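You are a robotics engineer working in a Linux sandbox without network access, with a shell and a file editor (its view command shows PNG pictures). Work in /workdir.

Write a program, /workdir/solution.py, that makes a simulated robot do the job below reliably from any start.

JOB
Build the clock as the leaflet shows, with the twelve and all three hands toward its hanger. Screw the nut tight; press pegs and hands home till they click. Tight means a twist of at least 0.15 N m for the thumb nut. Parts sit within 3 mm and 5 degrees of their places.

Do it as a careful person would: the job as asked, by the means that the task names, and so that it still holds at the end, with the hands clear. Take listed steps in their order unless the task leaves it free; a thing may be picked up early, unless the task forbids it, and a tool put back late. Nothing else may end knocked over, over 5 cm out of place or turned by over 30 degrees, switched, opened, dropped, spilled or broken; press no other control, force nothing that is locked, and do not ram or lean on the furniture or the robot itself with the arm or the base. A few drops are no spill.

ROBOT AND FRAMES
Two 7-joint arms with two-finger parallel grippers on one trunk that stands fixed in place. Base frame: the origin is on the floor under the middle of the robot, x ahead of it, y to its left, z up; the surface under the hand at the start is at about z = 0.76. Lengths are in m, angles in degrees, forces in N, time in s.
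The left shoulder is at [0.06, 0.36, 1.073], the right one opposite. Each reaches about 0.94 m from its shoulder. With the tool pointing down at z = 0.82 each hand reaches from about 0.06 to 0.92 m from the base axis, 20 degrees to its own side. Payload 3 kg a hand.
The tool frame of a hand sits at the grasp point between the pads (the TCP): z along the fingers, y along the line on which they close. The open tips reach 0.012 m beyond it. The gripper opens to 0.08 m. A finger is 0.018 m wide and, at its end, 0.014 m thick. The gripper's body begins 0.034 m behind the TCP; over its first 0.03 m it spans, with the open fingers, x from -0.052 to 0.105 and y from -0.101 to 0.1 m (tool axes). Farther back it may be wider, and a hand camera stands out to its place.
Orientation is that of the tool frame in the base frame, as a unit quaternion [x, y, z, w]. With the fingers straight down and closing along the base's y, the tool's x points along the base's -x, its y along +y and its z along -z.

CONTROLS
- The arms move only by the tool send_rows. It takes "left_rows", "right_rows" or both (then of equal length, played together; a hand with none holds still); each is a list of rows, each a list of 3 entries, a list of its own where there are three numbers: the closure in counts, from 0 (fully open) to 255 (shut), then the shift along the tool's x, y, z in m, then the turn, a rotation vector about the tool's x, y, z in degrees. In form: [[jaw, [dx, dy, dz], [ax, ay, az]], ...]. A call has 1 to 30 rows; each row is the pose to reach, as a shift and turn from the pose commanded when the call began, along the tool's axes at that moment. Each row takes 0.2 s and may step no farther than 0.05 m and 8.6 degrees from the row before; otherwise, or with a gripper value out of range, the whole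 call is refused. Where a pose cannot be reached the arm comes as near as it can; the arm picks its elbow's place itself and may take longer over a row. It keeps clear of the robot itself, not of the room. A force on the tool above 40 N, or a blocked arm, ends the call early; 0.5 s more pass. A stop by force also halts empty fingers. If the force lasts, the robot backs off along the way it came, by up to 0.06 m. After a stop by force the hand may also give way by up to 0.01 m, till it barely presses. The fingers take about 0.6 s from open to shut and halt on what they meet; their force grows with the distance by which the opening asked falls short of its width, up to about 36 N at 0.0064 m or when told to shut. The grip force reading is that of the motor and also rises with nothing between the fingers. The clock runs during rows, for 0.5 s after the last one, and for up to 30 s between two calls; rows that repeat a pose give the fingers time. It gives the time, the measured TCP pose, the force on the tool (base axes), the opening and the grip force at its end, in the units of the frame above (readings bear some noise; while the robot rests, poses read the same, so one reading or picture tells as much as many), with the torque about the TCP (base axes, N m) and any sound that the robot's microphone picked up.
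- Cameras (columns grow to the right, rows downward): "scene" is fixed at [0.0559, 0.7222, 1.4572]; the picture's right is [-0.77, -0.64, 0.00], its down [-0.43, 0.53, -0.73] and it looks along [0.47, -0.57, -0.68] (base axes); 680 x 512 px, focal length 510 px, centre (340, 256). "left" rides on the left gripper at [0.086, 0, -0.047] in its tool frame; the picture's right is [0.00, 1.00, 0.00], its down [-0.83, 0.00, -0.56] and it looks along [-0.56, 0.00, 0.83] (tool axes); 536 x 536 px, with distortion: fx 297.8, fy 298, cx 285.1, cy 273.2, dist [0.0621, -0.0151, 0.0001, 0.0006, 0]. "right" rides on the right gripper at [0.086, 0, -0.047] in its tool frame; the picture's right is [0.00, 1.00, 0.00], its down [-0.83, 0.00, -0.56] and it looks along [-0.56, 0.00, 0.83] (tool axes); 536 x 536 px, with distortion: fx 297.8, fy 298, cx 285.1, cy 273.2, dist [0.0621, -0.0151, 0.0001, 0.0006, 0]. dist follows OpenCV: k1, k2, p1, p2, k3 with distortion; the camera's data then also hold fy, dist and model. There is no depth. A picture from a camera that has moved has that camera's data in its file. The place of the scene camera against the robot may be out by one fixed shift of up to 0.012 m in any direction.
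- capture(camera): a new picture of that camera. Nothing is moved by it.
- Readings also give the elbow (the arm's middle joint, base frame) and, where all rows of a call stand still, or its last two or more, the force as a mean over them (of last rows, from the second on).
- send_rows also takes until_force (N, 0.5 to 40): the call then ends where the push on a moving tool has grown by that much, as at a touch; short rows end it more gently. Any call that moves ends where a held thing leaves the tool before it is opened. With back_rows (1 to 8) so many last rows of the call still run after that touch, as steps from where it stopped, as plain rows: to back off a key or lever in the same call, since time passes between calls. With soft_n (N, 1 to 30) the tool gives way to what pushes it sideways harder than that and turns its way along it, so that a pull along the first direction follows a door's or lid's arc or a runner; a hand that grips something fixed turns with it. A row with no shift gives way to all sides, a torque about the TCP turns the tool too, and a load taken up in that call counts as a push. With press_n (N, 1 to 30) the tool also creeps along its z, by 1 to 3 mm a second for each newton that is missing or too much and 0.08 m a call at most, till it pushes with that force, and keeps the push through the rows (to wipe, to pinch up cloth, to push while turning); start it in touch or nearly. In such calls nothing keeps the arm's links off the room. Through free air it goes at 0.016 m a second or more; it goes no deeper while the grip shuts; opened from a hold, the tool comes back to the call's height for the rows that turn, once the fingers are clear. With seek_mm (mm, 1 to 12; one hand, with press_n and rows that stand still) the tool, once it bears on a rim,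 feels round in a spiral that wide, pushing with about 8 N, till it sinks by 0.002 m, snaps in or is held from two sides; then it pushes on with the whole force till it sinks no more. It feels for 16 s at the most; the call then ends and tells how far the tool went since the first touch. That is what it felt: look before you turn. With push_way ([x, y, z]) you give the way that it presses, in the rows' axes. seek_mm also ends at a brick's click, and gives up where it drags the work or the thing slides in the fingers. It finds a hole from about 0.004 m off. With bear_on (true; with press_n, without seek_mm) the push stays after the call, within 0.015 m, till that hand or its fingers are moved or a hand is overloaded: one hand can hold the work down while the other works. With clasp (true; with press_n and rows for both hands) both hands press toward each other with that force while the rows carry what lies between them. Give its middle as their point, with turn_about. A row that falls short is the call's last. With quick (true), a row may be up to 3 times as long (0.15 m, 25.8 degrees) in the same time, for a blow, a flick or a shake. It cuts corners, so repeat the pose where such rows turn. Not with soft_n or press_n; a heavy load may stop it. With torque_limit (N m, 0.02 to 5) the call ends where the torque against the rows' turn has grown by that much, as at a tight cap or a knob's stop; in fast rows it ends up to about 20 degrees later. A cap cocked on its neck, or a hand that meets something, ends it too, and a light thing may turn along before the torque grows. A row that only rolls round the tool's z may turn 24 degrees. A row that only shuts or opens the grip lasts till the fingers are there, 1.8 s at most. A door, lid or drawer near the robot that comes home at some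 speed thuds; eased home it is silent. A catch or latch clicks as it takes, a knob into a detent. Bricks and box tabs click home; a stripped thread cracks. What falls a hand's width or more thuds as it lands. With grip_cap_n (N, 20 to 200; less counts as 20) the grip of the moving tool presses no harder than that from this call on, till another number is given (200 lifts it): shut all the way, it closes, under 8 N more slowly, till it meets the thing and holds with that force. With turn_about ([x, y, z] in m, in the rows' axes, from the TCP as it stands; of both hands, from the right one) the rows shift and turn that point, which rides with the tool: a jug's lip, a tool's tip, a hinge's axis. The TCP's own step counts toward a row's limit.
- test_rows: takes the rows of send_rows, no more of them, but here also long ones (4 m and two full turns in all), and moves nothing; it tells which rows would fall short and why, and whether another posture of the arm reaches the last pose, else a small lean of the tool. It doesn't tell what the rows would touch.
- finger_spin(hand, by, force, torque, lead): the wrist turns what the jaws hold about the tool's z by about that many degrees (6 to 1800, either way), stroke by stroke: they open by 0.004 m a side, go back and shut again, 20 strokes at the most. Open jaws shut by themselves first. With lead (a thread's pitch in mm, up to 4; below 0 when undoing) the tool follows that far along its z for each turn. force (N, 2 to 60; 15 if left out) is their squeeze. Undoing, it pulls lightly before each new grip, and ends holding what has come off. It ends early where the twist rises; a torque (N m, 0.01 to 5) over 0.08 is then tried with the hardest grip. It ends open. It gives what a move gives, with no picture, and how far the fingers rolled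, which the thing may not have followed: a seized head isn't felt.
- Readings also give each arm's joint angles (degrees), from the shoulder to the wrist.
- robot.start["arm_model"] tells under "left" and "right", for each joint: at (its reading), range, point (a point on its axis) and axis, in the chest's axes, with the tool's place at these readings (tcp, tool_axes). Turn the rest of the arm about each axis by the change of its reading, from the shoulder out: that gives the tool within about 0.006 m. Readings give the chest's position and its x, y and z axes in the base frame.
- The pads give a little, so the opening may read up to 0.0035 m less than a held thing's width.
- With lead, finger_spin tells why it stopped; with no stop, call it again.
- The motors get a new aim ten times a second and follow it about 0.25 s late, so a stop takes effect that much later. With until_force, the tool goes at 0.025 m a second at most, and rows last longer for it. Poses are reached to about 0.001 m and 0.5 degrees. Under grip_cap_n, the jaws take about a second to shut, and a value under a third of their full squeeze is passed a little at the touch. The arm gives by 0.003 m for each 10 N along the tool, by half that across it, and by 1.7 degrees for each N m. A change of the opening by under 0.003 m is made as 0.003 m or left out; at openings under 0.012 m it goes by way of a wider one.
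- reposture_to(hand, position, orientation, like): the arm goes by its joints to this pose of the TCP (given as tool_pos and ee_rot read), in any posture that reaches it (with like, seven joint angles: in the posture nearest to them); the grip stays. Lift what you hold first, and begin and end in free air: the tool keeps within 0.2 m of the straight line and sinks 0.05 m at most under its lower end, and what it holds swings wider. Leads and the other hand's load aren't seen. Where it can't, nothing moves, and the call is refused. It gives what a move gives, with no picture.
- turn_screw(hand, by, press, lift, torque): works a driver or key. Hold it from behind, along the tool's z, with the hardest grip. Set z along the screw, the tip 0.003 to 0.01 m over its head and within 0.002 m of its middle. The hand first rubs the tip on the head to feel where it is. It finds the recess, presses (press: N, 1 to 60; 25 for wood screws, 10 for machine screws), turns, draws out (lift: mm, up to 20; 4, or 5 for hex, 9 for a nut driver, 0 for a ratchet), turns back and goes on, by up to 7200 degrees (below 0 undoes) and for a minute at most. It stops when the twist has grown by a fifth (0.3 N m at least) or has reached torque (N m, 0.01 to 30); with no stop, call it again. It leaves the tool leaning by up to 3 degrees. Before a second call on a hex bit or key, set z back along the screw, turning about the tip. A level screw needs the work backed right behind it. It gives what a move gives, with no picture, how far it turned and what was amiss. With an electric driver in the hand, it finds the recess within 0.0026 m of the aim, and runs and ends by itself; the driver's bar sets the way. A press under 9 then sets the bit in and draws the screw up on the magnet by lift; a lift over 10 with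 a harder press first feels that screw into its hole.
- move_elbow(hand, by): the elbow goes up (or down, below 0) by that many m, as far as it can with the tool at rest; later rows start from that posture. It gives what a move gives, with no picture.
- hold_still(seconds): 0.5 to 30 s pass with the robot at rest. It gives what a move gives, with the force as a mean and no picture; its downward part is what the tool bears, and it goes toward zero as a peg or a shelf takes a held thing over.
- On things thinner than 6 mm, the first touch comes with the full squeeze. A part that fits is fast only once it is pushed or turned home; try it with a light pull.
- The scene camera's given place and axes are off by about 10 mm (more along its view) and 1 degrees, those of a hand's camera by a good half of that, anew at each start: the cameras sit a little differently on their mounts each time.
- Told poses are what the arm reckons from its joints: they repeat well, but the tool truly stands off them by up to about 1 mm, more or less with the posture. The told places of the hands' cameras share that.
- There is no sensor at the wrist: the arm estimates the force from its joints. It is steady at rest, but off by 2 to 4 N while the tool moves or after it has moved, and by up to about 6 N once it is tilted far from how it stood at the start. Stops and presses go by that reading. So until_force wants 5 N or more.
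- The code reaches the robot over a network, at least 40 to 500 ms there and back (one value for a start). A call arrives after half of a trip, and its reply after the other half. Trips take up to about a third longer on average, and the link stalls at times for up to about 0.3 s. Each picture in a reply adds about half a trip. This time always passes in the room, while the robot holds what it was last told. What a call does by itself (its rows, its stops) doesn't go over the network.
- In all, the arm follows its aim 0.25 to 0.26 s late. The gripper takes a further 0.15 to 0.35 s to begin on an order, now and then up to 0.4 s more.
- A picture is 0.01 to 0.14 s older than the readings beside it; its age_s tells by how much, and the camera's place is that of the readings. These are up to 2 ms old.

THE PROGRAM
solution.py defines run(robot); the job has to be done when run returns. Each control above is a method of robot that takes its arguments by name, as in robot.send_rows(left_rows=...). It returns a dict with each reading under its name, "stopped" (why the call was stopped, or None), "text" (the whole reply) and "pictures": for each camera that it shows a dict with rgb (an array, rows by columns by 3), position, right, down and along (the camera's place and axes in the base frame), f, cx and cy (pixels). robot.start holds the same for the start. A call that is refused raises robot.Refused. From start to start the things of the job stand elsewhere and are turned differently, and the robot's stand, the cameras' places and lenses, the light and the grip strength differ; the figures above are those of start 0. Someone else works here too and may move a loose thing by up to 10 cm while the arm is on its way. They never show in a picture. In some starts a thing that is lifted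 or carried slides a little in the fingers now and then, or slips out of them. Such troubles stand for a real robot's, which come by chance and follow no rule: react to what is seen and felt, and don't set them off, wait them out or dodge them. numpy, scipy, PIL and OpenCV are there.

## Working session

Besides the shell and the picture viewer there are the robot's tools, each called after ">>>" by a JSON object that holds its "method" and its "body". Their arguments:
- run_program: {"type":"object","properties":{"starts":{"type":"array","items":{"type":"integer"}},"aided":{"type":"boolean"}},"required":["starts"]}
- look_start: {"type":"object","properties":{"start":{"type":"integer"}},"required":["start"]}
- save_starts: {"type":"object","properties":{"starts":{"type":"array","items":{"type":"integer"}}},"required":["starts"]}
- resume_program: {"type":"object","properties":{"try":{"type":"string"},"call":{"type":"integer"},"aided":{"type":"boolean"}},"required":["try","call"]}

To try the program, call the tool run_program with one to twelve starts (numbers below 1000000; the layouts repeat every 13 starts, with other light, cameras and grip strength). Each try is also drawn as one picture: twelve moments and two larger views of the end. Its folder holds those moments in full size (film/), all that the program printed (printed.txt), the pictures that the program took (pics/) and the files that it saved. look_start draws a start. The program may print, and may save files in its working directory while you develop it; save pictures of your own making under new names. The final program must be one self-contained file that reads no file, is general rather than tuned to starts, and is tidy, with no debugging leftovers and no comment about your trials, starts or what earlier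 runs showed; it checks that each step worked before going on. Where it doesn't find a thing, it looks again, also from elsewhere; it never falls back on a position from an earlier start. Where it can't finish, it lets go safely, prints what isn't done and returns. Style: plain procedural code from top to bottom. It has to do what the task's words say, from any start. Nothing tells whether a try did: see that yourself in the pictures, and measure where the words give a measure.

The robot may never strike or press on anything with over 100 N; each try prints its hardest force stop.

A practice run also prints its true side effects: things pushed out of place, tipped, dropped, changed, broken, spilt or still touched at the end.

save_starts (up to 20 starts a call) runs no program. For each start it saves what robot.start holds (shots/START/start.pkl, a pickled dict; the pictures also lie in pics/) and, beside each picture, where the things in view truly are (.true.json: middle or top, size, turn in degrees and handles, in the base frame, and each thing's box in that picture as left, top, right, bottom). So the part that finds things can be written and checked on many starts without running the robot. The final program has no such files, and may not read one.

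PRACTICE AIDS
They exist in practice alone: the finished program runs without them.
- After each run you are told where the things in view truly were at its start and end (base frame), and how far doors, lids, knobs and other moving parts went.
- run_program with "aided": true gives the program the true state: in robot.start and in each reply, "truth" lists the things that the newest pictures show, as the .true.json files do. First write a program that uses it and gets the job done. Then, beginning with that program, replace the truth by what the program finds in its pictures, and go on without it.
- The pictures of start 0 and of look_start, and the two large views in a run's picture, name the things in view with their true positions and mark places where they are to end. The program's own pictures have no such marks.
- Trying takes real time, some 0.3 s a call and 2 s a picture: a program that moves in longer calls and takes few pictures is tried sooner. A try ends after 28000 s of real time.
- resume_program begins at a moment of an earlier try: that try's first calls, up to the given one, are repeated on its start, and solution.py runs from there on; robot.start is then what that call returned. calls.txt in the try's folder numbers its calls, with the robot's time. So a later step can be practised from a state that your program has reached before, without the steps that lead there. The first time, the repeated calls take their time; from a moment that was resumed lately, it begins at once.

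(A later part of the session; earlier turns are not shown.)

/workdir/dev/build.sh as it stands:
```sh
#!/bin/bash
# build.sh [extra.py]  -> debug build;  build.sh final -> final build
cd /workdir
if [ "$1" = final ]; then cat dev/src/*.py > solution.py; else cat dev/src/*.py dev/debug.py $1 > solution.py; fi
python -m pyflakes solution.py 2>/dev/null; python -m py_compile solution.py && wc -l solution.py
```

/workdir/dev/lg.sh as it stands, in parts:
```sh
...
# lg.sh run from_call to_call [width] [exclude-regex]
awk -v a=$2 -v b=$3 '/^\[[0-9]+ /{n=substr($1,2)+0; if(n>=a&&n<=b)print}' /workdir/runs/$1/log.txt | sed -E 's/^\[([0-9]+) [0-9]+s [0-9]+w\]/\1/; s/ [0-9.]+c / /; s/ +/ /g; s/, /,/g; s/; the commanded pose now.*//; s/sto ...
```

```bash
cd /workdir/runs; awk '/press_hand hour hand/{f=1} f' 045_start204/log.txt | grep -v "^      " | cut -c1-220 | head -24; echo; for s in $(seq 200 211); do echo -n "$s: "; grep -E "see_load.* hand |seen_on_shaft.* hand |turn_to_hanger|press_from_above|measure_clock" 045_start$s/log.txt | sed -E 's/.*see_load.* (hour|minute|second) hand .*hd([-0-9.]+).*/L\1\2/; s/.*seen_on_shaft.* (hour|minute|second) hand .*hd([-0-9.]+).*/[S\2]/; s/.*turn_to_hanger.*/TURN/; s/.*press_from_above.*/PRESS/; s/.*measure_clock.*hd([-0-9.]+) hanger([-0-9.]+).*/dial\1 hanger\2 |/; s/Lhour/h/; s/Lminute/m/; s/Lsecond/s/' | tr '\n' ' '; echo; done
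```

```text
[661 1101s 2107w] attempt v134 2.7c ==== press_hand hour hand True
[661 1101s 2107w] plan_grip v134 0.1c right fit c0.2 [112, 0, 0] b[-125.2, -20.1, 13.5] w0.015 o0.023
[663 1104s 2111w] look_again v135 0.3c minute hand b[-125.0, -20.4, 4.5] up1.00 hd-90.0 q0.91 n1
[663 1104s 2111w] plan_grip v135 0.1c right fit c0.1 [112, 0, 0] b[-125.0, -20.4, 13.5] w0.015 o0.023
[666 1108s 2117w] look_again v136 0.9c minute hand b[-125.0, -20.1, 4.5] up1.00 hd-90.1 q0.90 n2
[666 1108s 2117w] plan_grip v136 0.1c right fit c0.0 [112, 0, 0] b[-125.0, -20.1, 13.5] w0.015 o0.023
[670 1114s 2125w] pick_up v136 0.0c right fit gap 0.0133
[673 1117s 2133w]   prior right hold[0.0, 0.0, 9.0] ax[-0. -0. -1.] minute hand b[-59.7, 224.4, 108.0] up1.00 hd0.4
[673 1117s 2134w] see_load v137 0.0c right hold[-0.1, 0.1, 7.4] ax[-0. -0. -1.] minute hand b[-59.8, 224.3, 109.6] up1.00 hd0.4
[675 1119s 2137w] locate_shaft v138 0.1c True [0.5713 0.0995 0.7695]
[677 1120s 2141w]   prior right hold[-0.1, 0.1, 7.4] ax[-0. -0. -1.] minute hand b[-59.6, 224.2, 107.2] up1.00 hd0.4
[677 1120s 2141w] see_load v139 0.0c right hold[0.1, 0.0, 6.9] ax[-0. -0. -1.] minute hand b[-59.4, 224.3, 107.7] up1.00 hd0.5
[679 1123s 2150w]     send_rows right {'until_force': 6} [0.5725, 0.0998, 0.8515] F [0.8, -0.5, 2.0] gap 0.0133 ["stopped in row 6 (right hand): the force on the tool changed by as much as was asked; the commanded pose n
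[680 1125s 2161w]     send_rows right {'press_n': 22} [0.5732, 0.1003, 0.8492] F [-4.6, -6.1, 22.1] gap 0.0133 []
[686 1130s 2172w] locate_shaft v141 0.1c True [0.5724 0.0997 0.7696]
[686 1130s 2173w] seen_on_shaft v141 0.3c minute hand b[-58.0, 224.8, 75.8] up1.00 hd2.7
[695 1140s 2189w] turn_to_hanger v142 0.1c right None
[699 1142s 2194w] locate_shaft v144 0.1c True [0.5725 0.0998 0.7695]
[699 1142s 2194w] seen_on_shaft v144 0.4c minute hand b[-58.0, 224.4, 75.7] up1.00 hd-1.3
[704 1148s 2204w]     send_rows right {'until_force': 7} [0.5729, 0.0996, 0.8602] F [0.7, -0.5, 1.2] gap 0.0081 ["stopped in row 7 (right hand): the force on the tool changed by as much as was asked; the commanded pose n
[705 1150s 2214w]     send_rows right {'press_n': 28} [0.5734, 0.1009, 0.8588] F [-7.1, -7.8, 28.2] gap 0.0081 ['heard: snap']
[706 1151s 2217w] press_from_above v145 0.1c right True
[710 1154s 2221w] locate_shaft v147 0.1c True [0.5727 0.0999 0.7696]
[710 1154s 2222w] seen_on_shaft v147 0.4c minute hand b[-57.5, 224.8, 74.3] up1.00 hd-2.2

200: dial-0.8 hanger-0.7 | h-0.5 h-0.6 [S-1.0] m0.1 m-0.2 [S-0.1] s2.5 s-0.1 [S-2.8] 
201: dial-1.4 hanger-0.7 | h0.2 h-0.6 [S-1.3] m0.2 m-0.3 [S0.1] s-0.8 s-0.3 [S0.3] 
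202: dial-1.2 hanger-0.9 | h1.1 h0.6 [S-2.8] TURN [S1.0] PRESS [S0.7] m0.4 m0.5 [S3.0] TURN [S2.1] PRESS [S0.9] s1.2 s1.0 [S-0.3] 
203: dial0.2 hanger0.0 | h-0.6 h-0.0 [S-0.7] m0.4 m-0.7 m-0.2 [S1.0] s-0.3 s-0.4 [S0.6] 
204: dial-0.9 hanger-0.4 | h0.5 h0.3 [S0.3] m0.4 m0.5 [S2.7] TURN [S-1.3] PRESS [S-2.2] s0.6 s0.6 [S0.5] 
205: dial-0.7 hanger-1.3 | h-1.4 h-0.6 [S-0.7] m-0.8 m-0.7 [S-0.1] s-0.4 s-1.0 [S-0.2] 
206: dial-0.5 hanger-0.2 | h0.4 h-0.4 [S0.1] m-0.1 m0.0 [S1.0] s0.2 s0.7 [S0.7] 
207: dial0.4 hanger-1.0 | h-2.0 h-1.2 [S0.1] m-0.6 m0.4 [S-1.6] s-1.2 s-0.7 [S-0.5] 
208: TURN dial-1.2 hanger-0.4 | h0.7 h0.3 [S-0.5] m-1.7 m-0.2 [S0.8] s2.3 s1.0 [S-2.4] 
209: dial-0.8 hanger-0.4 | h1.2 h0.7 [S0.2] m1.2 m0.6 [S1.7] s1.1 s1.0 [S1.2] 
210: dial-0.9 hanger-0.7 | h2.0 h1.1 [S-3.5] TURN [S0.0] PRESS [S-1.1] m0.7 m0.9 [S1.3] s1.4 s1.1 [S1.4] 
211: dial-0.9 hanger-1.0 | h-0.2 h-0.4 [S-1.3] m-0.7 m-0.6 [S-1.1] PRESS [S-0.2] s0.1 s-0.6 [S-0.0] 
```

```bash
cd /workdir/runs; for s in 200 201 205 208 209 210 211; do echo "== $s"; grep -v "^      " 045_start$s/log.txt | grep -B4 "PRINT Setback" | cut -c1-200; done
```

```text
== 200
[260 589s 974w] plan_grip v66 0.2c right hand over c3.6 [-13, -12, 0] b[-113.6, -32.3, 15.9] w0.006 o0.014
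[262 593s 977w]     send_rows right {'until_force': 7} [0.5154, -0.1573, 0.792] F [0.3, -0.4, -0.7] gap 0.0145 ["stopped in row 4 (right hand): the force on the tool changed by as much as was asked; t
[263 595s 981w]     send_rows right {'until_force': 7} [0.5157, -0.1571, 0.7919] F [-0.2, -0.8, 0.4] gap 0.0145 ["stopped in row 2 (right hand): the force on the tool changed by as much as was asked; 
[264 596s 985w]     send_rows right {'until_force': 7} [0.515, -0.1575, 0.7919] F [0.0, 0.1, 0.5] gap 0.0145 ["stopped in row 2 (right hand): the force on the tool changed by as much as was asked; the
[265 597s 987w] PRINT Setback: the fingers did not close on the red peg. 
== 201
[115 176s 297w] attempt v37 5.4c ==== fit_washer brass washer True
[115 176s 299w] plan_grip v37 1.6c right fit c0.5 [-90, 0, 0] b[44.4, -235.6, 4.5] w0.027 o0.035
[117 180s 303w] look_again v38 0.1c nut b[44.2, -234.8, -4.5] up1.00 hd111.9 q0.96 n1
[117 180s 304w] plan_grip v38 1.3c right fit c0.3 [-90, 0, 0] b[44.2, -234.8, 4.5] w0.027 o0.035
[120 185s 309w] PRINT Setback: the nut is not where it was. 
== 205
[237 529s 905w] attempt v56 1.6c ==== set_peg 3 True
[237 529s 905w] plan_grip v56 0.2c right shift c7.2 [-162, 0, 0] b[87.1, -62.8, 14.2] w0.014 o0.022
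[239 532s 908w] look_again v57 0.1c red peg b[85.9, -59.1, 7.0] up-0.00 hd-162.1 q0.95 n1
[239 532s 908w] plan_grip v57 0.2c right shift c6.9 [-162, 0, 0] b[85.9, -59.1, 14.2] w0.014 o0.022
[242 536s 914w] PRINT Setback: the red peg is not where it was. 
== 208
[252 569s 941w] plan_grip v63 0.1c left hand over c3.7 [-81, 0, 0] b[90.4, 144.7, 14.2] w0.006 o0.014
[254 573s 944w]     send_rows left {'until_force': 7} [0.5708, 0.0192, 0.7946] F [1.6, -0.8, 0.1] gap 0.0138 ["stopped in row 5 (left hand): the force on the tool changed by as much as was asked; the 
[255 574s 944w]     send_rows left {'until_force': 7} [0.5699, 0.0192, 0.7909] F [1.2, -1.3, -0.5] gap 0.0138 ["stopped in row 3 (left hand): the force on the tool changed by as much as was asked; the
[256 576s 946w]     send_rows left {'until_force': 7} [0.5702, 0.0196, 0.7904] F [0.1, 0.4, 0.8] gap 0.0138 ["stopped in row 2 (left hand): the force on the tool changed by as much as was asked; the c
[257 577s 946w] PRINT Setback: the fingers did not close on the red peg. 
--
[281 621s 1000w] plan_grip v71 0.2c left hand over c5.0 [-80, 10, 0] b[90.4, 142.9, 15.2] w0.006 o0.014
[283 624s 1004w]     send_rows left {'until_force': 7} [0.5699, 0.015, 0.7952] F [-0.6, -1.7, 0.7] gap 0.0138 ["stopped in row 4 (left hand): the force on the tool changed by as much as was asked; the
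[284 626s 1005w]     send_rows left {'until_force': 7} [0.5704, 0.0154, 0.7939] F [1.0, -0.9, -0.3] gap 0.0138 ["stopped in row 3 (left hand): the force on the tool changed by as much as was asked; th
[285 627s 1007w]     send_rows left {'until_force': 7} [0.5698, 0.0162, 0.7918] F [-0.1, -1.1, 1.0] gap 0.0138 ["stopped in row 3 (left hand): the force on the tool changed by as much as was asked; th
[286 628s 1008w] PRINT Setback: the fingers did not close on the red peg. 
== 209
[414 778s 1327w] look_again v91 0.1c gold peg b[120.2, 195.9, 7.0] up-0.00 hd153.4 q0.95 n1
[414 778s 1327w] plan_grip v91 0.2c left hand over c5.1 [-27, 10, 0] b[104.9, 203.6, 15.2] w0.006 o0.014
[416 781s 1331w] look_again v92 0.2c gold peg b[119.9, 195.9, 7.0] up-0.00 hd153.9 q0.94 n2
[416 781s 1331w] plan_grip v92 0.2c left hand over c4.9 [-26, 10, 0] b[104.5, 203.4, 15.2] w0.006 o0.014
[422 788s 1341w] PRINT Setback: the fingers did not close on the gold peg. 
--
[440 822s 1387w] plan_grip v98 0.1c left hand over c2.5 [0, 0, 0] b[128.1, 196.3, 18.5] w0.006 o0.014
[441 826s 1390w] step_aside v98 0.0c right True
[443 827s 1394w] look_again v99 0.1c gold peg b[130.2, 197.5, -4.9] up-0.99 hd-176.6 q0.95 n1
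[443 827s 1398w] plan_grip v99 4.4c left shift c15.6 [180, 26, 0] b[130.8, 197.4, 7.2] w0.014 o0.022
[445 836s 1407w] PRINT Setback: the gold peg is not where it was. 
== 210
[307 632s 1078w] touch_with_peg v72 0.0c 0.8249 miss[-0.5, -0.2, 2.3]
[308 634s 1087w]     send_rows left {'press_n': 22} [0.5751, 0.1162, 0.8172] F [-4.3, -1.1, 21.3] gap 0.013 []
[312 639s 1097w] track_dial v73 0.0c [0.5734 0.0471 0.806 ] -0.12
[312 639s 1097w] peg_stands v73 0.1c 9 False
[312 639s 1097w] PRINT Setback: the red peg does not stand in the hole of the 9. 
== 211
[53 81s 128w] look_again v22 0.3c gold peg b[-208.5, 147.0, 7.0] up0.00 hd-80.2 q0.91 n2
[53 81s 128w] plan_grip v22 0.0c right shift c6.5 [100, 0, 0] b[-208.5, 147.0, 14.2] w0.014 o0.022
[57 87s 135w] pick_up v22 0.0c right shift gap 0.0126
[58 88s 138w]     reposture_to right {} [0.4596, 0.0069, 0.8218] F [-0.3, -0.9, -1.4] gap 0.0 ['stopped (right hand): the held thing left the tool; the commanded pose is now the measured one']
[58 88s 138w] PRINT Setback: the gold peg slipped out of the fingers. 
--
[163 245s 430w] look_again v48 0.3c nut b[108.1, -123.9, 4.5] up1.00 hd61.2 q0.97 n2
[163 245s 430w] plan_grip v48 0.4c right fit c0.7 [60, 0, 0] b[108.1, -123.9, 13.5] w0.027 o0.035
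[167 251s 436w] pick_up v48 0.0c right fit gap 0.026
[168 252s 438w]     reposture_to right {} [0.6105, 0.0355, 0.9131] F [-17.8, 26.1, 8.3] gap 0.0 ['stopped (right hand): the held thing left the tool; the commanded pose is now the measured one']
[168 252s 438w] PRINT Setback: the nut slipped out of the fingers. 
--
[187 291s 491w] look_again v56 0.1c nut b[54.1, 44.8, 20.3] up0.99 hd45.0 q0.97 n1
[187 291s 491w] plan_grip v56 0.2c right fit c0.6 [0, -6, -6] b[53.2, 43.9, 29.2] w0.027 o0.035
[190 295s 496w] look_again v57 0.3c nut b[55.0, 44.1, 14.5] up1.00 hd-180.0 q0.94 n2
[190 295s 497w] plan_grip v57 0.1c right fit c0.7 [0, 0, 0] b[55.0, 44.1, 23.5] w0.027 o0.035
[194 301s 503w] PRINT Setback: the fingers did not close on the nut. 
--
[525 894s 1640w] plan_grip v121 0.3c left hand over c8.6 [-73, 0, 0] b[110.5, 252.8, 17.5] w0.006 o0.014
[527 897s 1644w]     send_rows left {'until_force': 7} [0.741, 0.1273, 0.7982] F [0.0, -0.7, -0.6] gap 0.0137 ["stopped in row 4 (left hand): the force on the tool changed by as much as was asked; the
[528 898s 1645w]     send_rows left {'until_force': 7} [0.7408, 0.1273, 0.7947] F [0.4, -0.8, -1.0] gap 0.0137 ["stopped in row 3 (left hand): the force on the tool changed by as much as was asked; th
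[529 899s 1646w]     send_rows left {'until_force': 7} [0.7403, 0.1276, 0.7954] F [0.8, -1.4, -0.6] gap 0.0137 ["stopped in row 2 (left hand): the force on the tool changed by as much as was asked; th
[530 900s 1647w] PRINT Setback: the fingers did not close on the gold peg. 
--
[591 990s 1823w] look_again v135 0.2c gold peg b[-162.7, 133.1, 7.0] up0.00 hd-96.2 q0.90 n2
[591 990s 1823w] plan_grip v135 0.0c right hand over c0.0 [84, 0, 0] b[-164.6, 114.7, 14.2] w0.006 o0.014
[597 998s 1835w] pick_up v135 0.0c right hand over gap 0.0046
[598 1000s 1841w]     reposture_to right {} [0.5549, -0.1118, 0.8296] F [-0.6, -1.4, -1.7] gap 0.0 ['stopped (right hand): the held thing left the tool; the commanded pose is now the measured one']
[598 1000s 1841w] PRINT Setback: the gold peg slipped out of the fingers. 
--
[693 1160s 2171w] plan_grip v157 2.2c left hand over c11.1 [-74, 0, 0] b[110.7, 252.8, 17.5] w0.006 o0.014
[695 1166s 2177w]     send_rows left {'until_force': 7} [0.7415, 0.1275, 0.7948] F [-0.8, 0.0, 0.6] gap 0.0137 ["stopped in row 5 (left hand): the force on the tool changed by as much as was asked; th
[696 1167s 2178w]     send_rows left {'until_force': 7} [0.7408, 0.1277, 0.7928] F [-4.9, -0.7, 5.9] gap 0.0137 ["stopped in row 2 (left hand): the force on the tool changed by as much as was asked; t
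[697 1168s 2180w]     send_rows left {'until_force': 7} [0.7412, 0.1273, 0.7923] F [0.2, -0.1, 0.8] gap 0.0137 ["stopped in row 2 (left hand): the force on the tool changed by as much as was asked; th
[698 1169s 2181w] PRINT Setback: the fingers did not close on the gold peg. 
```

```bash
cd /workdir/dev; cat src/b_camera.py src/c_shapes.py; sed -n 1,96p src/d_room.py
```

```text
# ---------------------------------------------------------------- cameras

CAMERA_AT = np.array([0.086, 0, -0.047])


def told_axes(picture):
    left, _, right = np.linalg.svd(np.transpose([picture['right'], picture['down'], picture['along']]))
    return left @ right


def look(arm):
    """Take a picture with this arm's camera. Its told place also gives the settled tool pose."""
    state = arms[arm]
    picture = call('capture', camera=arm)['pictures'][arm]
    state['axes'] = told_axes(picture) @ state['mount'].T
    state['at'] = picture['position'] - state['axes'] @ CAMERA_AT - state['offset']
    view = {'arm': arm, 'at': state['at'], 'axes': state['axes'],
            'rgb': cv2.GaussianBlur(picture['rgb'].astype(np.float32), (0, 0), 0.7),
            'focal': np.array([picture['f'], picture.get('fy', picture['f'])]),
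            'centre': np.array([picture['cx'], picture['cy']]),
            'warp': np.array(picture.get('dist', np.zeros(5))),
            'gap': float(reading(arm, 'finger_gap'))}
    view['open'] = beside_fingers(view)
    return view


def camera_pose(view, calibration=None):
    """Where the camera was; the calibration is a shift and a turn from its told mount."""
    state = arms[view['arm']]
    calibration = state['calibration'] if calibration is None else calibration
    return (view['at'] + view['axes'] @ (CAMERA_AT + calibration[:3]),
            view['axes'] @ turn(calibration[3:], 1) @ state['mount'])


def project(view, points, calibration=None):
    eye, axes = camera_pose(view, calibration)
    local = (points - eye) @ axes
    depth = np.maximum(local[..., 2], 1e-3)
    x, y = np.clip(local[..., 0] / depth, -1.5, 1.5), np.clip(local[..., 1] / depth, -1.5, 1.5)
    k1, k2, p1, p2, k3 = view['warp']
    r2 = x * x + y * y
    radial = 1 + r2 * (k1 + r2 * (k2 + r2 * k3))
    bent = np.stack([x * radial + 2 * p1 * x * y + p2 * (r2 + 2 * x * x),
                     y * radial + p1 * (r2 + 2 * y * y) + 2 * p2 * x * y], -1)
    return bent * view['focal'] + view['centre']


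def beside_fingers(view):
    """A mask of the picture that is 0 where the gripper's own fingers are."""
    mask = np.ones(view['rgb'].shape[:2], np.uint8)
    inner = view['gap'] / 2
    pad = grid_points([-0.0095, 0.0095], [inner, inner + 0.016], [-0.014, 0.012])
    knuckle = np.r_[grid_points([-0.012, 0.012], [inner + 0.004, inner + 0.019], [-0.004]),
                    grid_points([-0.016, 0.016], [inner + 0.002, inner + 0.034], [-0.034, -0.06])]
    for side in (-1, 1):
        for piece in (pad, knuckle):
            corners = project(view, view['at'] + (piece * [1, side, 1]) @ view['axes'].T)
            cv2.fillConvexPoly(mask, cv2.convexHull(np.round(corners).astype(np.int32)), 0)
    return mask


def sample(view, points):
    """White-balanced colours at a grid of points, and whether each point is in sight."""
    pixels = project(view, points).astype(np.float32)
    colours = cv2.remap(view['rgb'], pixels, None, cv2.INTER_LINEAR, borderMode=cv2.BORDER_REPLICATE)
    seen = cv2.remap(view['open'], pixels, None, cv2.INTER_NEAREST) > 0
    return colours * arms[view['arm']]['balance'], seen


def plane_points(centre, axes, half, step):
    """A grid in the plane of the first two axes: rows run along the first one."""
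    rows, columns = (np.arange(-round(h / step), round(h / step) + 1) * step
                     for h in np.broadcast_to(half, 2))
    return centre + rows[:, None, None] * axes[:, 0] + columns[None, :, None] * axes[:, 1]


def tints(colours):
    """Log brightness, and how much redder than green and greener than blue."""
    red, green, blue = np.moveaxis(np.log(colours + 8), -1, 0)
    return green, red - green, green - blue


def ramp(values, low, high):
    return np.clip((values - low) / (high - low), 0, 1)


def disc(radius):
    size = 2 * int(round(radius)) + 1
    return cv2.getStructuringElement(cv2.MORPH_ELLIPSE, (size, size))


def colour_mask(colours, seen, colour, step):
    """How much each sample looks like a part of this colour, from 0 to 1."""
    light, redness, yellowness = tints(colours)
    if colour == 'gold':
        mask = ramp(yellowness - np.abs(redness), 0.1, 0.42) * ramp(colours[..., 0] - colours[..., 2], 12, 28)
    elif colour == 'red':
        mask = ramp(redness - 1.5 * np.abs(yellowness), 0.17, 0.5)
    elif colour == 'blue':
        mask = ramp(-yellowness, 0.25, 0.55)
    elif colour == 'not white':
        # The white may lie in shadow, so an edge is judged against the light beside it.
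        blue = colours[..., 2] / np.percentile(colours[..., 2][seen], 85)
        core = ((blue < 0.3) | (np.maximum(redness, yellowness) > 0.45)).astype(np.uint8)
        core = cv2.morphologyEx(core, cv2.MORPH_OPEN, disc(0.0012 / step))
        beside = np.maximum(cv2.dilate(blue, disc(0.0012 / step)), 0.42)
        mask = np.where(cv2.dilate(core, disc(0.0006 / step)), ramp(blue / beside, 0.95, 0.3), 0)
        mask = np.maximum(mask, cv2.erode(core, disc(0.0006 / step)))
    else:
        # Shadows are dark too, but they keep the mat's green.
        size = 2 * int(0.017 / step) + 1
        shade = cv2.morphologyEx(light, cv2.MORPH_CLOSE, np.ones((size, size), np.uint8)) - light
        not_green = cv2.GaussianBlur(np.clip(redness - yellowness, -0.1, 0.15), (0, 0), 1)
        mask = (ramp(shade * (1 + 4 * not_green), 0.5, 1) * ramp(redness + yellowness, 0.4, 0.25)
                * ramp(-yellowness, 0.45, 0.3))
    mask = (mask * seen).astype(np.float32)
    if colour != 'black':
        # A glint has no colour, but lies between coloured sides.
        bridged = cv2.morphologyEx(mask, cv2.MORPH_CLOSE, disc(0.0025 / step))
        mask = np.where(colours.max(-1) > 215, bridged, mask)
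    return mask


def fill_holes(mask):
    solid = mask > 0.5
    return np.where(ndimage.binary_erosion(ndimage.binary_fill_holes(solid), iterations=2), 1, mask)


def blobs(mask, points, smallest, largest, step):
    """The middles of the round blobs in a mask whose diameter lies in this range."""
    count, labels, stats, _ = cv2.connectedComponentsWithStats(mask.astype(np.uint8))
    found = []
    for label in range(1, count):
        diameter = 2 * np.sqrt(stats[label, cv2.CC_STAT_AREA] / np.pi) * step
        span = stats[label, 2:4].max() * step
        if smallest < diameter < largest and span < 1.15 * diameter + step:
            found.append(points[labels == label].mean(0))
    return found


def dark_spots(view, centre, axes, half):
    """The peg holes that show in a light, flat face."""
    step = 0.0004
    points = plane_points(centre, axes, half, step)
    colours, seen = sample(view, points)
    light = colours.mean(-1)
    size = 2 * int(0.008 / step) + 1
    face = cv2.morphologyEx(light, cv2.MORPH_CLOSE, np.ones((size, size), np.uint8))
    return blobs((light < 0.63 * face) | ~seen, points, 0.004, 0.0085, step)


# ---------------------------------------------------------------- outlines of the parts

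def lathe(*profile):
    """A convex body of revolution about z, from (radius, height) pairs in millimetres."""
    around = np.linspace(0, 2 * np.pi, 20, endpoint=False)
    return np.concatenate([np.c_[r * np.cos(around), r * np.sin(around), np.full(20, z)]
                           for r, z in profile]) / 1000


def blade(height, *profile):
    """A flat, convex strip along x, from (distance, half width) pairs in millimetres."""
    return np.array([[x, side * half, height + rise] for x, half in profile
                     for side in (-1, 1) for rise in (0, 1)]) / 1000


# Each part's frame lies in the middle of its head or hub: z is up on the clock, x along a blade.
PEG_HEAD = lathe((7, -6), (7, 3), (4.5, 6))
PEG_CAP = lathe((7, 3), (4.5, 6))        # an upright peg's sides look dark
PEG = [PEG_HEAD, lathe((3, -6), (3, -12), (2, -13))]
HUB = lathe((7.5, -4.5), (7.5, 4.5))
WHITE_STEP = lathe((2.8, 59), (2.8, 69))        # on the shaft; it hides the gold behind it
KINDS = {
    'rubber washer': {'colour': 'black', 'width': 0.026, 'height': 0.003,
                      'shape': [lathe((13, -1.5), (13, 1.5))]},
    'brass washer': {'colour': 'gold', 'width': 0.024, 'height': 0.002,
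                     'shape': [lathe((12, -1), (12, 1))]},
    'nut': {'colour': 'gold', 'width': 0.027, 'height': 0.009,
            'shape': [lathe((13, -4.5), (13, 4.5))]},
    'red peg': {'colour': 'red', 'width': 0.014, 'height': 0.012, 'shape': PEG},
    'gold peg': {'colour': 'gold', 'width': 0.014, 'height': 0.012, 'shape': PEG},
    'hour hand': {'colour': 'black', 'width': 0.015, 'height': 0.009,
                  'shape': [HUB, blade(-4.5, (0, 2), (30, 1.8)),
                            blade(-4.5, (26, 1.5), (36, 5.5), (50, 0))]},
    'minute hand': {'colour': 'black', 'width': 0.015, 'height': 0.009,
                    'shape': [HUB, blade(-4.5, (0, 2), (50, 1.6)),
                              blade(-4.5, (45, 1.5), (58, 4), (80, 0))]},
    'second hand': {'colour': 'red', 'width': 0.013, 'height': 0.010,
                    'shape': [lathe((6.5, -5), (6.5, 3), (3, 5)), blade(-5, (0, 2), (70, 1.3), (84, 0))]},
    'dial': {'colour': 'blue', 'width': 0.042, 'height': 0.010,
             'shape': [lathe((21, -5), (21, 5)), lathe((95, -13), (95, -5))]},
}
POINTERS = ('hour hand', 'minute hand', 'second hand')
LOOK_ALIKES = {'nut': 'brass washer', 'brass washer': 'nut',
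               'hour hand': 'minute hand', 'minute hand': 'hour hand',
               'red peg': 'second hand', 'second hand': 'red peg'}
STEM_WIDTH, PEG_LENGTH, PEG_TIP = 0.006, 0.019, 0.013
# How high over the mat the middle of each part sits on the shaft.
SEATS = {'rubber washer': 0.0275, 'dial': 0.042, 'brass washer': 0.048, 'nut': 0.053,
         'hour hand': 0.063, 'minute hand': 0.073, 'second hand': 0.083}
# A blurred edge shows in a mask as this power of the share that the part fills.
EDGE_POWER = {'gold': 2.7, 'red': 2.3, 'black': 1.2, 'not white': 1}


def reach_of(shape):
    return max(norm(piece, axis=1).max() for piece in shape)


def make_patch(view, centre, colour, half, step):
    """The colour mask round a point, as a small pinhole camera aimed at that point sees it."""
    eye, camera_axes = camera_pose(view)
    distance = norm(centre - eye)
    along = (centre - eye) / distance
    right = unit(np.cross(camera_axes[:, 1], along))
    down = np.cross(along, right)
    points = plane_points(centre, np.c_[down, right], half, step)
    colours, seen = sample(view, points)
    mask = fill_holes(colour_mask(colours, seen, colour, step))
    seen &= ~hidden(eye, points, centre, colour)
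    grain = max(distance / view['focal'][0], 0.0005)
    blur = max(0.7, 0.8 * grain / step)
    return {'eye': eye, 'axes': np.c_[right, down, along], 'scale': distance / step, 'step': step,
            'mask': mask * seen, 'seen': seen,
            'response': np.linspace(0, 1, 256, dtype=np.float32) ** EDGE_POWER[colour],
            'blur': cv2.getGaussianKernel(2 * int(2.5 * blur + 0.5) + 1, blur),
            'weight': float(0.5 * np.sqrt(step * 0.0005) / grain)}


def silhouette(patch, shape, at, axes):
    """The mask that a shape in this pose would give."""
    size, fine = len(patch['mask']), 2
    canvas = np.zeros((size * fine, size * fine), np.uint8)
    for piece in shape:
        local = (piece @ axes.T + at - patch['eye']) @ patch['axes']
        pixels = local[:, :2] / local[:, 2:] * patch['scale'] * fine + (size * fine - 1) / 2
        hull = cv2.convexHull(np.round(16 * pixels).astype(np.int32))
        cv2.fillConvexPoly(canvas, hull, 0 if piece is WHITE_STEP else 255, shift=4)
    drawn = cv2.resize(canvas, (size, size), interpolation=cv2.INTER_AREA)
    drawn = cv2.sepFilter2D(drawn, -1, patch['blur'], patch['blur'])
    return cv2.LUT(drawn, patch['response']) * patch['seen']


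def mismatch(patches, shape, at, axes):
    return np.concatenate([(silhouette(patch, shape, at, axes) - patch['mask']).ravel() * patch['weight']
                           for patch in patches])


def overlap(patches, shape, at, axes):
    """How well the masks agree with a pose close to its outline, from 0 to 1."""
    both = either = 1e-9
    for patch in patches:
        drawn = silhouette(patch, shape, at, axes)
        near = cv2.dilate((drawn > 0.2).astype(np.uint8), disc(0.003 / patch['step']))
        both += np.minimum(drawn, patch['mask']).sum() * patch['weight']
        either += (np.maximum(drawn, patch['mask']) * near).sum() * patch['weight']
    return both / either if either > 1 else 0


def fit_pose(patches, shape, at, axes, slack, frame=np.eye(3), rounds=8):
    """Move a shape till it matches the patches. Returns its pose and what is left unexplained.

    `slack` tells how far it may be from the given pose: three shifts and three turns along the
    axes of `frame`. Where it is 0 the pose is held.
    """
    slack = np.array(slack, float)
    free = np.flatnonzero(slack)
    probes = np.repeat([patches[0]['step'], np.degrees(patches[0]['step'] / reach_of(shape))], 3)

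    def pose(change):
        return at + frame @ change[:3], turn(frame @ change[3:], 1) @ axes

    def residuals(change):
        return np.r_[mismatch(patches, shape, *pose(change)), change[free] / slack[free]]

    change = np.zeros(6)
    left = residuals(change)
    for _ in range(rounds):
        slopes = np.array([residuals(change + probe / 2) - residuals(change - probe / 2)
                           for probe in np.diag(probes)[free]])
        step = np.zeros(6)
        step[free] = -np.linalg.solve(slopes @ slopes.T, slopes @ left) * probes[free]
        share, tried = min(((k, residuals(change + k * step)) for k in (0.5, 1, 2.5)),
                           key=lambda option: option[1] @ option[1])
        if tried @ tried > left @ left - 0.02:
            break
        change, left = change + share * step, tried
    return (*pose(change), float(left @ left))


# ---------------------------------------------------------------- what stands in the way

TABLE_HEIGHT = 0.76
# Heights over the mat, and outlines in the board frame as (x, y, half length, half width, radius).
TABLE_TOP, TRAY_TOP, POST_TOP, CASE_RIM, DIAL_FACE = -0.009, 0.010, 0.009, 0.029, 0.037
HANGER_TOP, MOVEMENT_TOP, DIAL_HUB_TOP, THREAD_TOP, SHAFT_TOP = 0.026, 0.026, 0.047, 0.059, 0.083
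TABLE_EDGE, TABLE_END, MAT_EDGE = -0.228, -0.388, -0.21
TABLE = (TABLE_EDGE + 1, TABLE_END + 1, 1, 1, 0)
MAT = (MAT_EDGE + 0.165, 0.225, 0.165, 0.42, 0)
TRAY = (0, 0, 0.0625, 0.085, 0)
POSTS = ((0.015, -0.145), (-0.045, -0.145))
WALL = (0, -1.43, 2, 1, 0)
SHELF = (0.78, 0.69, 0.5, 1, 0)     # the back of the table, where tall things stand
FURNITURE_LEEWAY = -0.02            # wall, shelf and leaflet are reckoned this much too large
DIAL_RADIUS, HOLE_RING = 0.095, 0.072
TRAY_HOLES = grid_points([-0.044, 0, 0.044], [-0.066, -0.022, 0.022, 0.066], [0])
DIAL_HOLES = np.array([turn(Z, -30 * hour) @ X * HOLE_RING for hour in range(12)])
DIAL_RIM = np.array([turn(Z, bearing) @ X * 0.0915 for bearing in range(0, 360, 6)])


def post(point, radius, top, margin):
    """An upright cylinder round a point, as a solid: outline, top and the room to leave it."""
    return (*to_board(point)[:2], 0, 0, radius, top, margin)


def height_of(point):
    return to_board(point)[..., 2]


def supports(target=None):
    """The solids on which a part can lie. A leaning dial counts at its highest, unless it is to be gripped."""
    solids = [(*TABLE, TABLE_TOP, 0.0008), (*MAT, 0, 0.0008), (*TRAY, TRAY_TOP, 0.0012)]
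    if 'face' in board:
        solids.append(post(board['face'], DIAL_RADIUS, DIAL_FACE, 0.0008))
    for part in parts:
        if part['kind'] == 'dial':
            rise = DIAL_RADIUS * norm(part['axes'][:2, 2]) * (-1 if part is target else 1)
            solids.append(post(part['at'], DIAL_RADIUS, height_of(part['at']) - 0.005 + rise, 0.0012))
    return solids


def part_solids(part, with_body=True):
    kind, at, axes = KINDS[part['kind']], part['at'], part['axes']
    upright = abs(axes[2, 2]) > 0.8
    solids = []
    if with_body:
        radius = kind['width'] / 2 + (0 if upright else 0.0015)
        top = height_of(at) + (kind['height'] if upright else kind['width']) / 2
        solids.append(post(at, radius, top, 0.001))
        if 'peg' in part['kind']:
            stem = at - 0.0105 * axes[:, 2]
            solids.append(post(stem, 0.004, height_of(stem) + 0.003, 0.001))
    if part['kind'] in POINTERS:
        for distance in np.r_[0.01, 0.014, 0.018, np.arange(0.024, reach_of(kind['shape']), 0.007)]:
            spot, half = at + axes @ [distance, 0, 0.0005 - kind['height'] / 2], 0.002 if distance < 0.02 else 0.004
            solids.append(post(spot, half, height_of(spot) + (0.0005 if upright else half), 0.0008))
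    return solids


def obstacles(target=None):
    """All solids on the board but for the body of the part that is to be gripped."""
    shaft = board['shaft']
    solids = supports(target) + [(*spot, 0, 0, 0.006, POST_TOP + 0.008, 0.001) for spot in POSTS]
    solids += [post(shaft, 0.092, CASE_RIM, 0.003), post(shaft, 0.012, SHAFT_TOP, 0.005)]
    x, y, _ = to_board(shaft)
    for dx, dy in ((0.1, 0), (-0.1, 0), (0, 0.1), (0, -0.1)):       # the chocks round the case
        solids.append((x + dx, y + dy, 0.007 if dx else 0.03, 0.007 if dy else 0.03, 0, HANGER_TOP, 0.003))
    solids.append(post(shaft + 0.113 * board['hanger'], 0.019, HANGER_TOP, 0.002))
    if 'face' in board:
        solids.append(post(shaft, 0.021, THREAD_TOP, 0.002))
        solids += [post(hole_at(hour), 0.007, DIAL_FACE + 0.012, 0.0015) for hour in board['pegs']]
    for part in parts:
        solids += part_solids(part, part is not target)
    return np.array(solids)


def hole_at(hour):
    return board['face'] + turn(Z, board['twelve']) @ DIAL_HOLES[hour % 12]


def outline_distance(local, solids):
    """For each point of the board frame and each solid, the level distance from its outline."""
    solids = np.asarray(solids)
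    beyond = np.abs(local[..., None, :2] - solids[:, :2]) - solids[:, 2:4]
    return norm(np.maximum(beyond, 0), axis=-1) + np.minimum(beyond.max(-1), 0) - solids[:, 4]


def clearances(points, solids):
    """For each solid, the room that is left between it and the nearest of the points."""
    local = to_board(points)
    gaps = np.maximum(outline_distance(local, solids), local[:, 2:] - solids[:, 5])
    return gaps.min(0) - solids[:, 6]
```

```bash
cd /workdir/dev; sed -n 38,302p src/e_find.py
```

```text
def balance_white(views, points):
    """Scale a camera's colours so that the mat, seen at these points, is grey."""
    state = arms[views[0]['arm']]
    samples = [sample(view, points) for view in views]
    middle = np.median(np.concatenate([colours[seen] for colours, seen in samples]), axis=0)
    state['balance'] = (state['balance'] * middle[1] / middle).astype(np.float32)


def spot_board(view):
    """Make out the peg tray and the case in an overhead picture. Returns whether both show."""
    step, mat_height = 0.002, TABLE_HEIGHT - TABLE_TOP
    points = plane_points(np.array([0.55, 0, mat_height + TRAY_TOP]), np.eye(3), (0.35, 0.55), step)
    balance_white([view], points[100:250, 100:400])
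    colours, seen = sample(view, points)
    light, redness, yellowness = tints(colours)
    usual = np.median(light[100:250, 100:400][seen[100:250, 100:400]])
    wood = seen & (redness > 0.1) & (yellowness > 0.1) & (light > usual - 0.4)
    wood = cv2.morphologyEx(ndimage.binary_fill_holes(wood).astype(np.uint8), cv2.MORPH_OPEN, disc(7))
    brown = (seen & (redness > 0.1) & (light < usual - 0.15)).astype(np.float32)
    ring = disc(0.088 / step).astype(np.float32)
    roundness = cv2.filter2D(brown + np.float32(0.3) * ~seen, -1, ring / ring.sum(),
                             borderType=cv2.BORDER_CONSTANT)
    for outline in cv2.findContours(wood, cv2.RETR_EXTERNAL, cv2.CHAIN_APPROX_NONE)[0]:
        corners = points[outline[:, 0, 1], outline[:, 0, 0], :2].astype(np.float32)
        centre, sides, slant = cv2.minAreaRect(corners)
        if np.abs(np.sort(sides) - [2 * TRAY[2], 2 * TRAY[3]]).max() < 0.015 and roundness.max() > 0.5:
            case = points[np.unravel_index(roundness.argmax(), roundness.shape)]
            axes = turn(Z, wrap(slant + (90 if sides[0] > sides[1] else 0), 180))
            board.update(at=np.array([*centre, mat_height]), axes=axes, hanger=axes[:, 0])
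            board['shaft'] = at_height(rays_to_height(camera_pose(view)[0], case, CASE_RIM / 2), 0)
            return True
    return False


def find_board():
    for arm in ARMS:
        set_opening(arm, FULL_OPENING)
    for x, y in ((0.52, -0.06), (0.58, -0.15), (0.46, -0.1), (0.52, 0.04), (0.5, -0.3)):
        view = look_from('right', [(np.array([x, y, 1.11]), attitude(0, 30))])
        if view and spot_board(view):
            return
    raise Setback('the peg tray and the case are not in sight')


def fit_holes(views, pattern, at, axes, slack, tolerances, calibration=()):
    """Fit a flat pattern of holes to the dark spots in the views, more strictly round by round.

    `slack` tells how far it may shift and turn; where it is 0 the pose is held. With a calibration,
    that of the camera is fitted too. Returns the pose, the calibration and how many spots agree.
    """
    slack = np.r_[slack, [0.02, 0.02, 0.02, 2, 2, 2][:len(calibration)]]

    def holes(change):
        return pattern @ (turn(change[3:6], 1) @ axes).T + at + change[:3]

    def residuals(shares):
        change = shares * slack
        trial = calibration + change[6:] if len(calibration) else None
        return np.concatenate([(project(view, holes(change)[which], trial) - seen).ravel() * 2
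                               for view, seen, which in pixels] + [shares])

    for tolerance in tolerances:
        pixels, half = [], np.abs(pattern[:, :2]).max(0) + tolerance + 0.008
        for view in views:
            spots = np.reshape(dark_spots(view, at, axes, half), (-1, 3))
            apart = norm(spots[:, None] - holes(0 * slack), axis=2)
            near = apart.min(1) < tolerance
            pixels.append((view, project(view, spots[near]), apart.argmin(1)[near]))
        fit = least_squares(residuals, 0 * slack, loss='soft_l1')
        change = fit.x * slack
        at, axes, calibration = at + change[:3], turn(change[3:6], 1) @ axes, calibration + change[6:]
    misses = norm(fit.fun[:-len(slack)].reshape(-1, 2), axis=1) / 2
    return at, axes, calibration, int(np.sum(misses < 2))


def calibrate(arm):
    """Find how the camera sits on the hand, from the tray's holes seen from several sides.

    The first arm fixes the board frame; the other one's readings are shifted to agree with it.
    """
    state, views, offsets = arms[arm], [], []
    set_opening(arm, FULL_OPENING)
    for aside, yaw, pitch, distance in ((0.13, 0, 25, 0.24), (-0.13, 0, 25, 0.24), (0, -35, 10, 0.16),
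                                        (0, 10, -5, 0.15), (0, 45, 32, 0.17), (0, 80, 0, 0.15), (0, 115, 22, 0.17)):
        target = from_board(0, aside if arm == ARMS[0] else max(aside, 0), TRAY_TOP)
        view = look_from(arm, [view_pose(target, distance, -SIDE[arm] * (yaw + extra), lean)
                               for extra in (0, 20, -20) for lean in (pitch, pitch / 2, 0)])
        if view:
            views.append(view)
            offsets.append(view['at'] - tool_pose(arm)[0])
    if len(views) < 4:
        raise Setback(f'the {arm} arm cannot look at the tray from enough sides')
    offset = np.mean(offsets, axis=0)
    for view in views:
        view['at'] = view['at'] - offset
    balance_white(views, plane_points(from_board(-0.13, -0.02, 0), board['axes'], (0.055, 0.14), 0.003))
    at, axes, slack = from_board(0, 0, TRAY_TOP), board['axes'], [0.03, 0.03, 0, 0, 0, 10 * (arm == ARMS[0])]
    for tolerance in (0.021, 0.008, 0.002):
        at, axes, state['calibration'], count = fit_holes(
            views, TRAY_HOLES, at, axes, slack, [tolerance], state['calibration'])
    if count < 4 * len(views):
        raise Setback(f'the {arm} camera does not make out the holes of the tray')
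    if arm == ARMS[0]:
        board.update(at=at - TRAY_TOP * Z, axes=axes)
    state['offset'] = state['offset'] + offset + level(at - board['at'])


# ---------------------------------------------------------------- finding the clock

def shaft_shape():
    """The shaft and what there is of gold round it at this stage, from the mat's level up."""
    fitted = board['fitted']
    foot = 47 if 'dial' in fitted else 29 if 'rubber washer' in fitted else 26
    rings = [piece + SEATS[name] * Z for name in ('brass washer', 'nut') if name in fitted
             for piece in KINDS[name]['shape']]
    return rings + [lathe((4, foot), (4, 59)), WHITE_STEP, lathe((1.5, 69), (1.5, 77))]


def screen_off(patch, shape, at, axes):
    """Leave out of a patch what this shape may cover."""
    covered = (silhouette(patch, shape, at, axes) > 0.1).astype(np.uint8)
    patch['seen'] = patch['seen'] & (cv2.dilate(covered, disc(0.0008 / patch['step'])) == 0)
    patch['mask'] = patch['mask'] * patch['seen']


def locate_shaft(views, search=0.0):
    """Measure where the shaft stands. Returns whether the pictures bear it out."""
    shape, guess = shaft_shape(), board['shaft']
    patches = []
    for view in views:
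        patch = make_patch(view, guess + 0.055 * Z, 'gold', 0.034 + search, 0.0004 + search / 40)
        load = arms[view['arm']]['load']
        if load:
            screen_off(patch, KINDS[load['kind']]['shape'], view['at'] + view['axes'] @ load['at'],
                       view['axes'] @ load['axes'])
        for name, seat in SEATS.items():
            if name in POINTERS and name in board['fitted']:
                screen_off(patch, KINDS[name]['shape'], guess + seat * Z, turn(Z, heading(board['hanger'])))
        patches.append(patch)
    span = np.linspace(-1, 1, 9) * max(search, 0.004)
    start = min(guess + grid_points(span, span, [0]),
                key=lambda at: np.sum(mismatch(patches, shape, at, np.eye(3)) ** 2))
    at, axes, _ = fit_pose(patches, shape, at_height(start, 0), np.eye(3), [0.01, 0.01, 0.0003, 0, 0, 0])
    found = overlap(patches, shape, at, axes) > 0.45
    if found:
        if 'face' in board:
            board['face'] = board['face'] + level(at - guess)
        board['shaft'] = at
    return found


def locate_hanger(view):
    """Find the way from the shaft to the brass hanger. Returns whether it shows."""
    bearings = np.radians(np.arange(0, 360, 0.25))
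    ways = np.c_[np.cos(bearings), np.sin(bearings), 0 * bearings]
    radii = np.linspace(0.097, 0.126, 30)
    colours, seen = sample(view, at_height(board['shaft'], HANGER_TOP) + ways[:, None] * radii[:, None])
    gold = colour_mask(colours, seen, 'gold', 0.001).mean(1)
    share = ndimage.uniform_filter1d(gold, 52, mode='wrap')
    near = ways @ ways[share.argmax()] > np.cos(np.radians(8.5))
    if share.max() < 0.5 or seen[near].mean() < 0.98:
        return False
    board['hanger'] = unit(gold[near] @ ways[near])
    return True


def flower_turn(views, face, axes):
    """By how many degrees, in whole hours, the blue flower is from the x axis; None if glare hides it."""
    turns = np.arange(0, 360, 30)
    points = np.concatenate([plane_points(face + axes @ turn(Z, way) @ X * 0.038, axes, 0.008, 0.001)
                             for way in turns])
    blueness = np.zeros(12)
    for view in views:
        colours, seen = sample(view, points)
        tint, shown = np.percentile(-tints(colours)[2].reshape(12, -1), 80, axis=1), seen.reshape(12, -1).all(1)
        if shown.sum() > 3:
            blueness = np.maximum(blueness, shown * (tint - np.percentile(tint[shown], 70)))
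    second, first = np.sort(blueness)[-2:]
    return turns[blueness.argmax()] if first > max(0.15, second + 0.08) else None


def fit_dial_face(views, face, axes, lean):
    """Fit the dial's holes from a rough pose of its face. Returns how many agree, and that pose."""
    spots = [(spot - face) @ axes for view in views for spot in dark_spots(view, face, axes, 0.09)]
    phases = [np.exp(12j * np.radians(heading(spot))) for spot in spots if abs(norm(spot) - HOLE_RING) < 0.012]
    axes = axes @ turn(Z, np.angle(np.sum(phases), deg=True) / 12)
    face, axes, _, count = fit_holes(views, DIAL_HOLES, face, axes, [0.02, 0.02, 0.005, lean, lean, 20], (0.016, 0.003))
    return count, face, axes if angle_between(axes[:, 2], Z) > 2 else align(axes[:, 2], Z) @ axes


def dial_pose(views, face, axes, expected):
    """The pose of the dial with its x toward the twelve, or None.

    The holes give its heading but for whole hours. The flower tells the twelve, or else the
    direction that is expected.
    """
    twelve = flower_turn(views, face, axes)
    if twelve is None and expected is not None and abs(wrap(heading(expected @ axes), 30)) < 6:
        twelve = 30 * round(heading(expected @ axes) / 30)
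    return None if twelve is None else (face + 0.005 * axes[:, 2], axes @ turn(Z, twelve))


def dial_on_shaft(views):
    count, face, axes = fit_dial_face(views, at_height(board['shaft'], DIAL_FACE), np.eye(3), 0)
    return dial_pose(views, face, axes, board['hanger']) if count >= 6 else None


def spot_rim(views):
    """About where the face of the loose dial is, by its blue rim; or None."""
    step = 0.002
    points = plane_points(from_board(0, 0.25, 0.008), board['axes'], (0.35, 0.7), step)
    rim = disc(0.096 / step) - np.pad(disc(0.086 / step), 5)
    blue = np.max([colour_mask(*sample(view, points), 'blue', step) for view in views], axis=0)
    share = cv2.filter2D(blue, -1, rim / np.float32(rim.sum()), borderType=cv2.BORDER_CONSTANT)
    return points[np.unravel_index(share.argmax(), share.shape)] if share.max() > 0.1 else None


def fit_rim(views, middle):
    """A rough pose of the dial's face near this place, in case it leans on something."""
    gaps = []       # for each pixel, how far it is from the middle of a blue band
    for view in views:
        blue = np.uint8(colour_mask(view['rgb'] * arms[view['arm']]['balance'], view['open'], 'blue', 0.002) > 0.5)
        outside, inside = (cv2.distanceTransform(mask, cv2.DIST_L2, 5) for mask in (1 - blue, blue))
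        gaps.append(np.where(view['open'], np.clip(outside - inside + 3, 0, 200), 10))

    def misses(change):
        rim = DIAL_RIM @ turn([*change[3:], 0], 1).T + middle + change[:3]
        return np.concatenate([ndimage.map_coordinates(gap, project(view, rim).T[::-1], order=1, cval=10)
                               for view, gap in zip(views, gaps)])

    fit = min((least_squares(misses, [x, y, 0.04, *lean], loss='cauchy', f_scale=6, x_scale=[0.01] * 3 + [5] * 2,
                             bounds=([-0.12, -0.12, -0.01, -40, -40], [0.12, 0.12, 0.09, 40, 40]))
               for x, y, _ in grid_points([-0.03, 0.03], [-0.03, 0.03], [0])
               for lean in ((20, 0), (0, 20), (-20, 0), (0, -20))), key=lambda fit: fit.cost)
    return middle + fit.x[:3], turn([*fit.x[3:], 0], 1)


def find_dial(views, before=None):
    """The loose dial as a part, or None. `before` is how it was last seen."""
    starts = [(before['at'] - 0.005 * before['axes'][:, 2], before['axes'])] if before else []
    middle = spot_rim(views)
    if middle is not None:
        starts += [(middle, np.eye(3)), fit_rim(views, middle)]
    if not starts:
        return None
    count, face, axes = max((fit_dial_face(views, *start, 5) for start in starts), key=lambda fit: fit[0])
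    if count < 6:
        return {'kind': 'dial', 'at': starts[0][0] + 0.005 * Z, 'axes': starts[0][1], 'twelve known': False}
    unmoved = before and before['twelve known'] and norm(face - starts[0][0]) < 0.01
    pose = dial_pose(views, face, axes, before['axes'][:, 0] if unmoved else None)
    at, axes = pose or (face + 0.005 * axes[:, 2], axes)
    return {'kind': 'dial', 'at': at, 'axes': axes, 'twelve known': bool(pose)}


# ---------------------------------------------------------------- finding loose parts

def come_to_ground(eye, point):
    """The place on this line of sight that lies just over the tray, the mat or the like."""
    for top in sorted({solid[5] for solid in supports()}, reverse=True):
        spot = rays_to_height(eye, point, top + 0.005)
        if ground_height(spot) >= top:
            break
    return spot
```

```bash
cd /workdir/dev; ./build.sh final; python -m pyflakes ../solution.py; awk 'length>120' ../solution.py; grep -n -E "open\(|pickle|truth|debug|TODO" ../solution.py
```

```text
2436 solution.py
python3.13: No module named pyflakes
```

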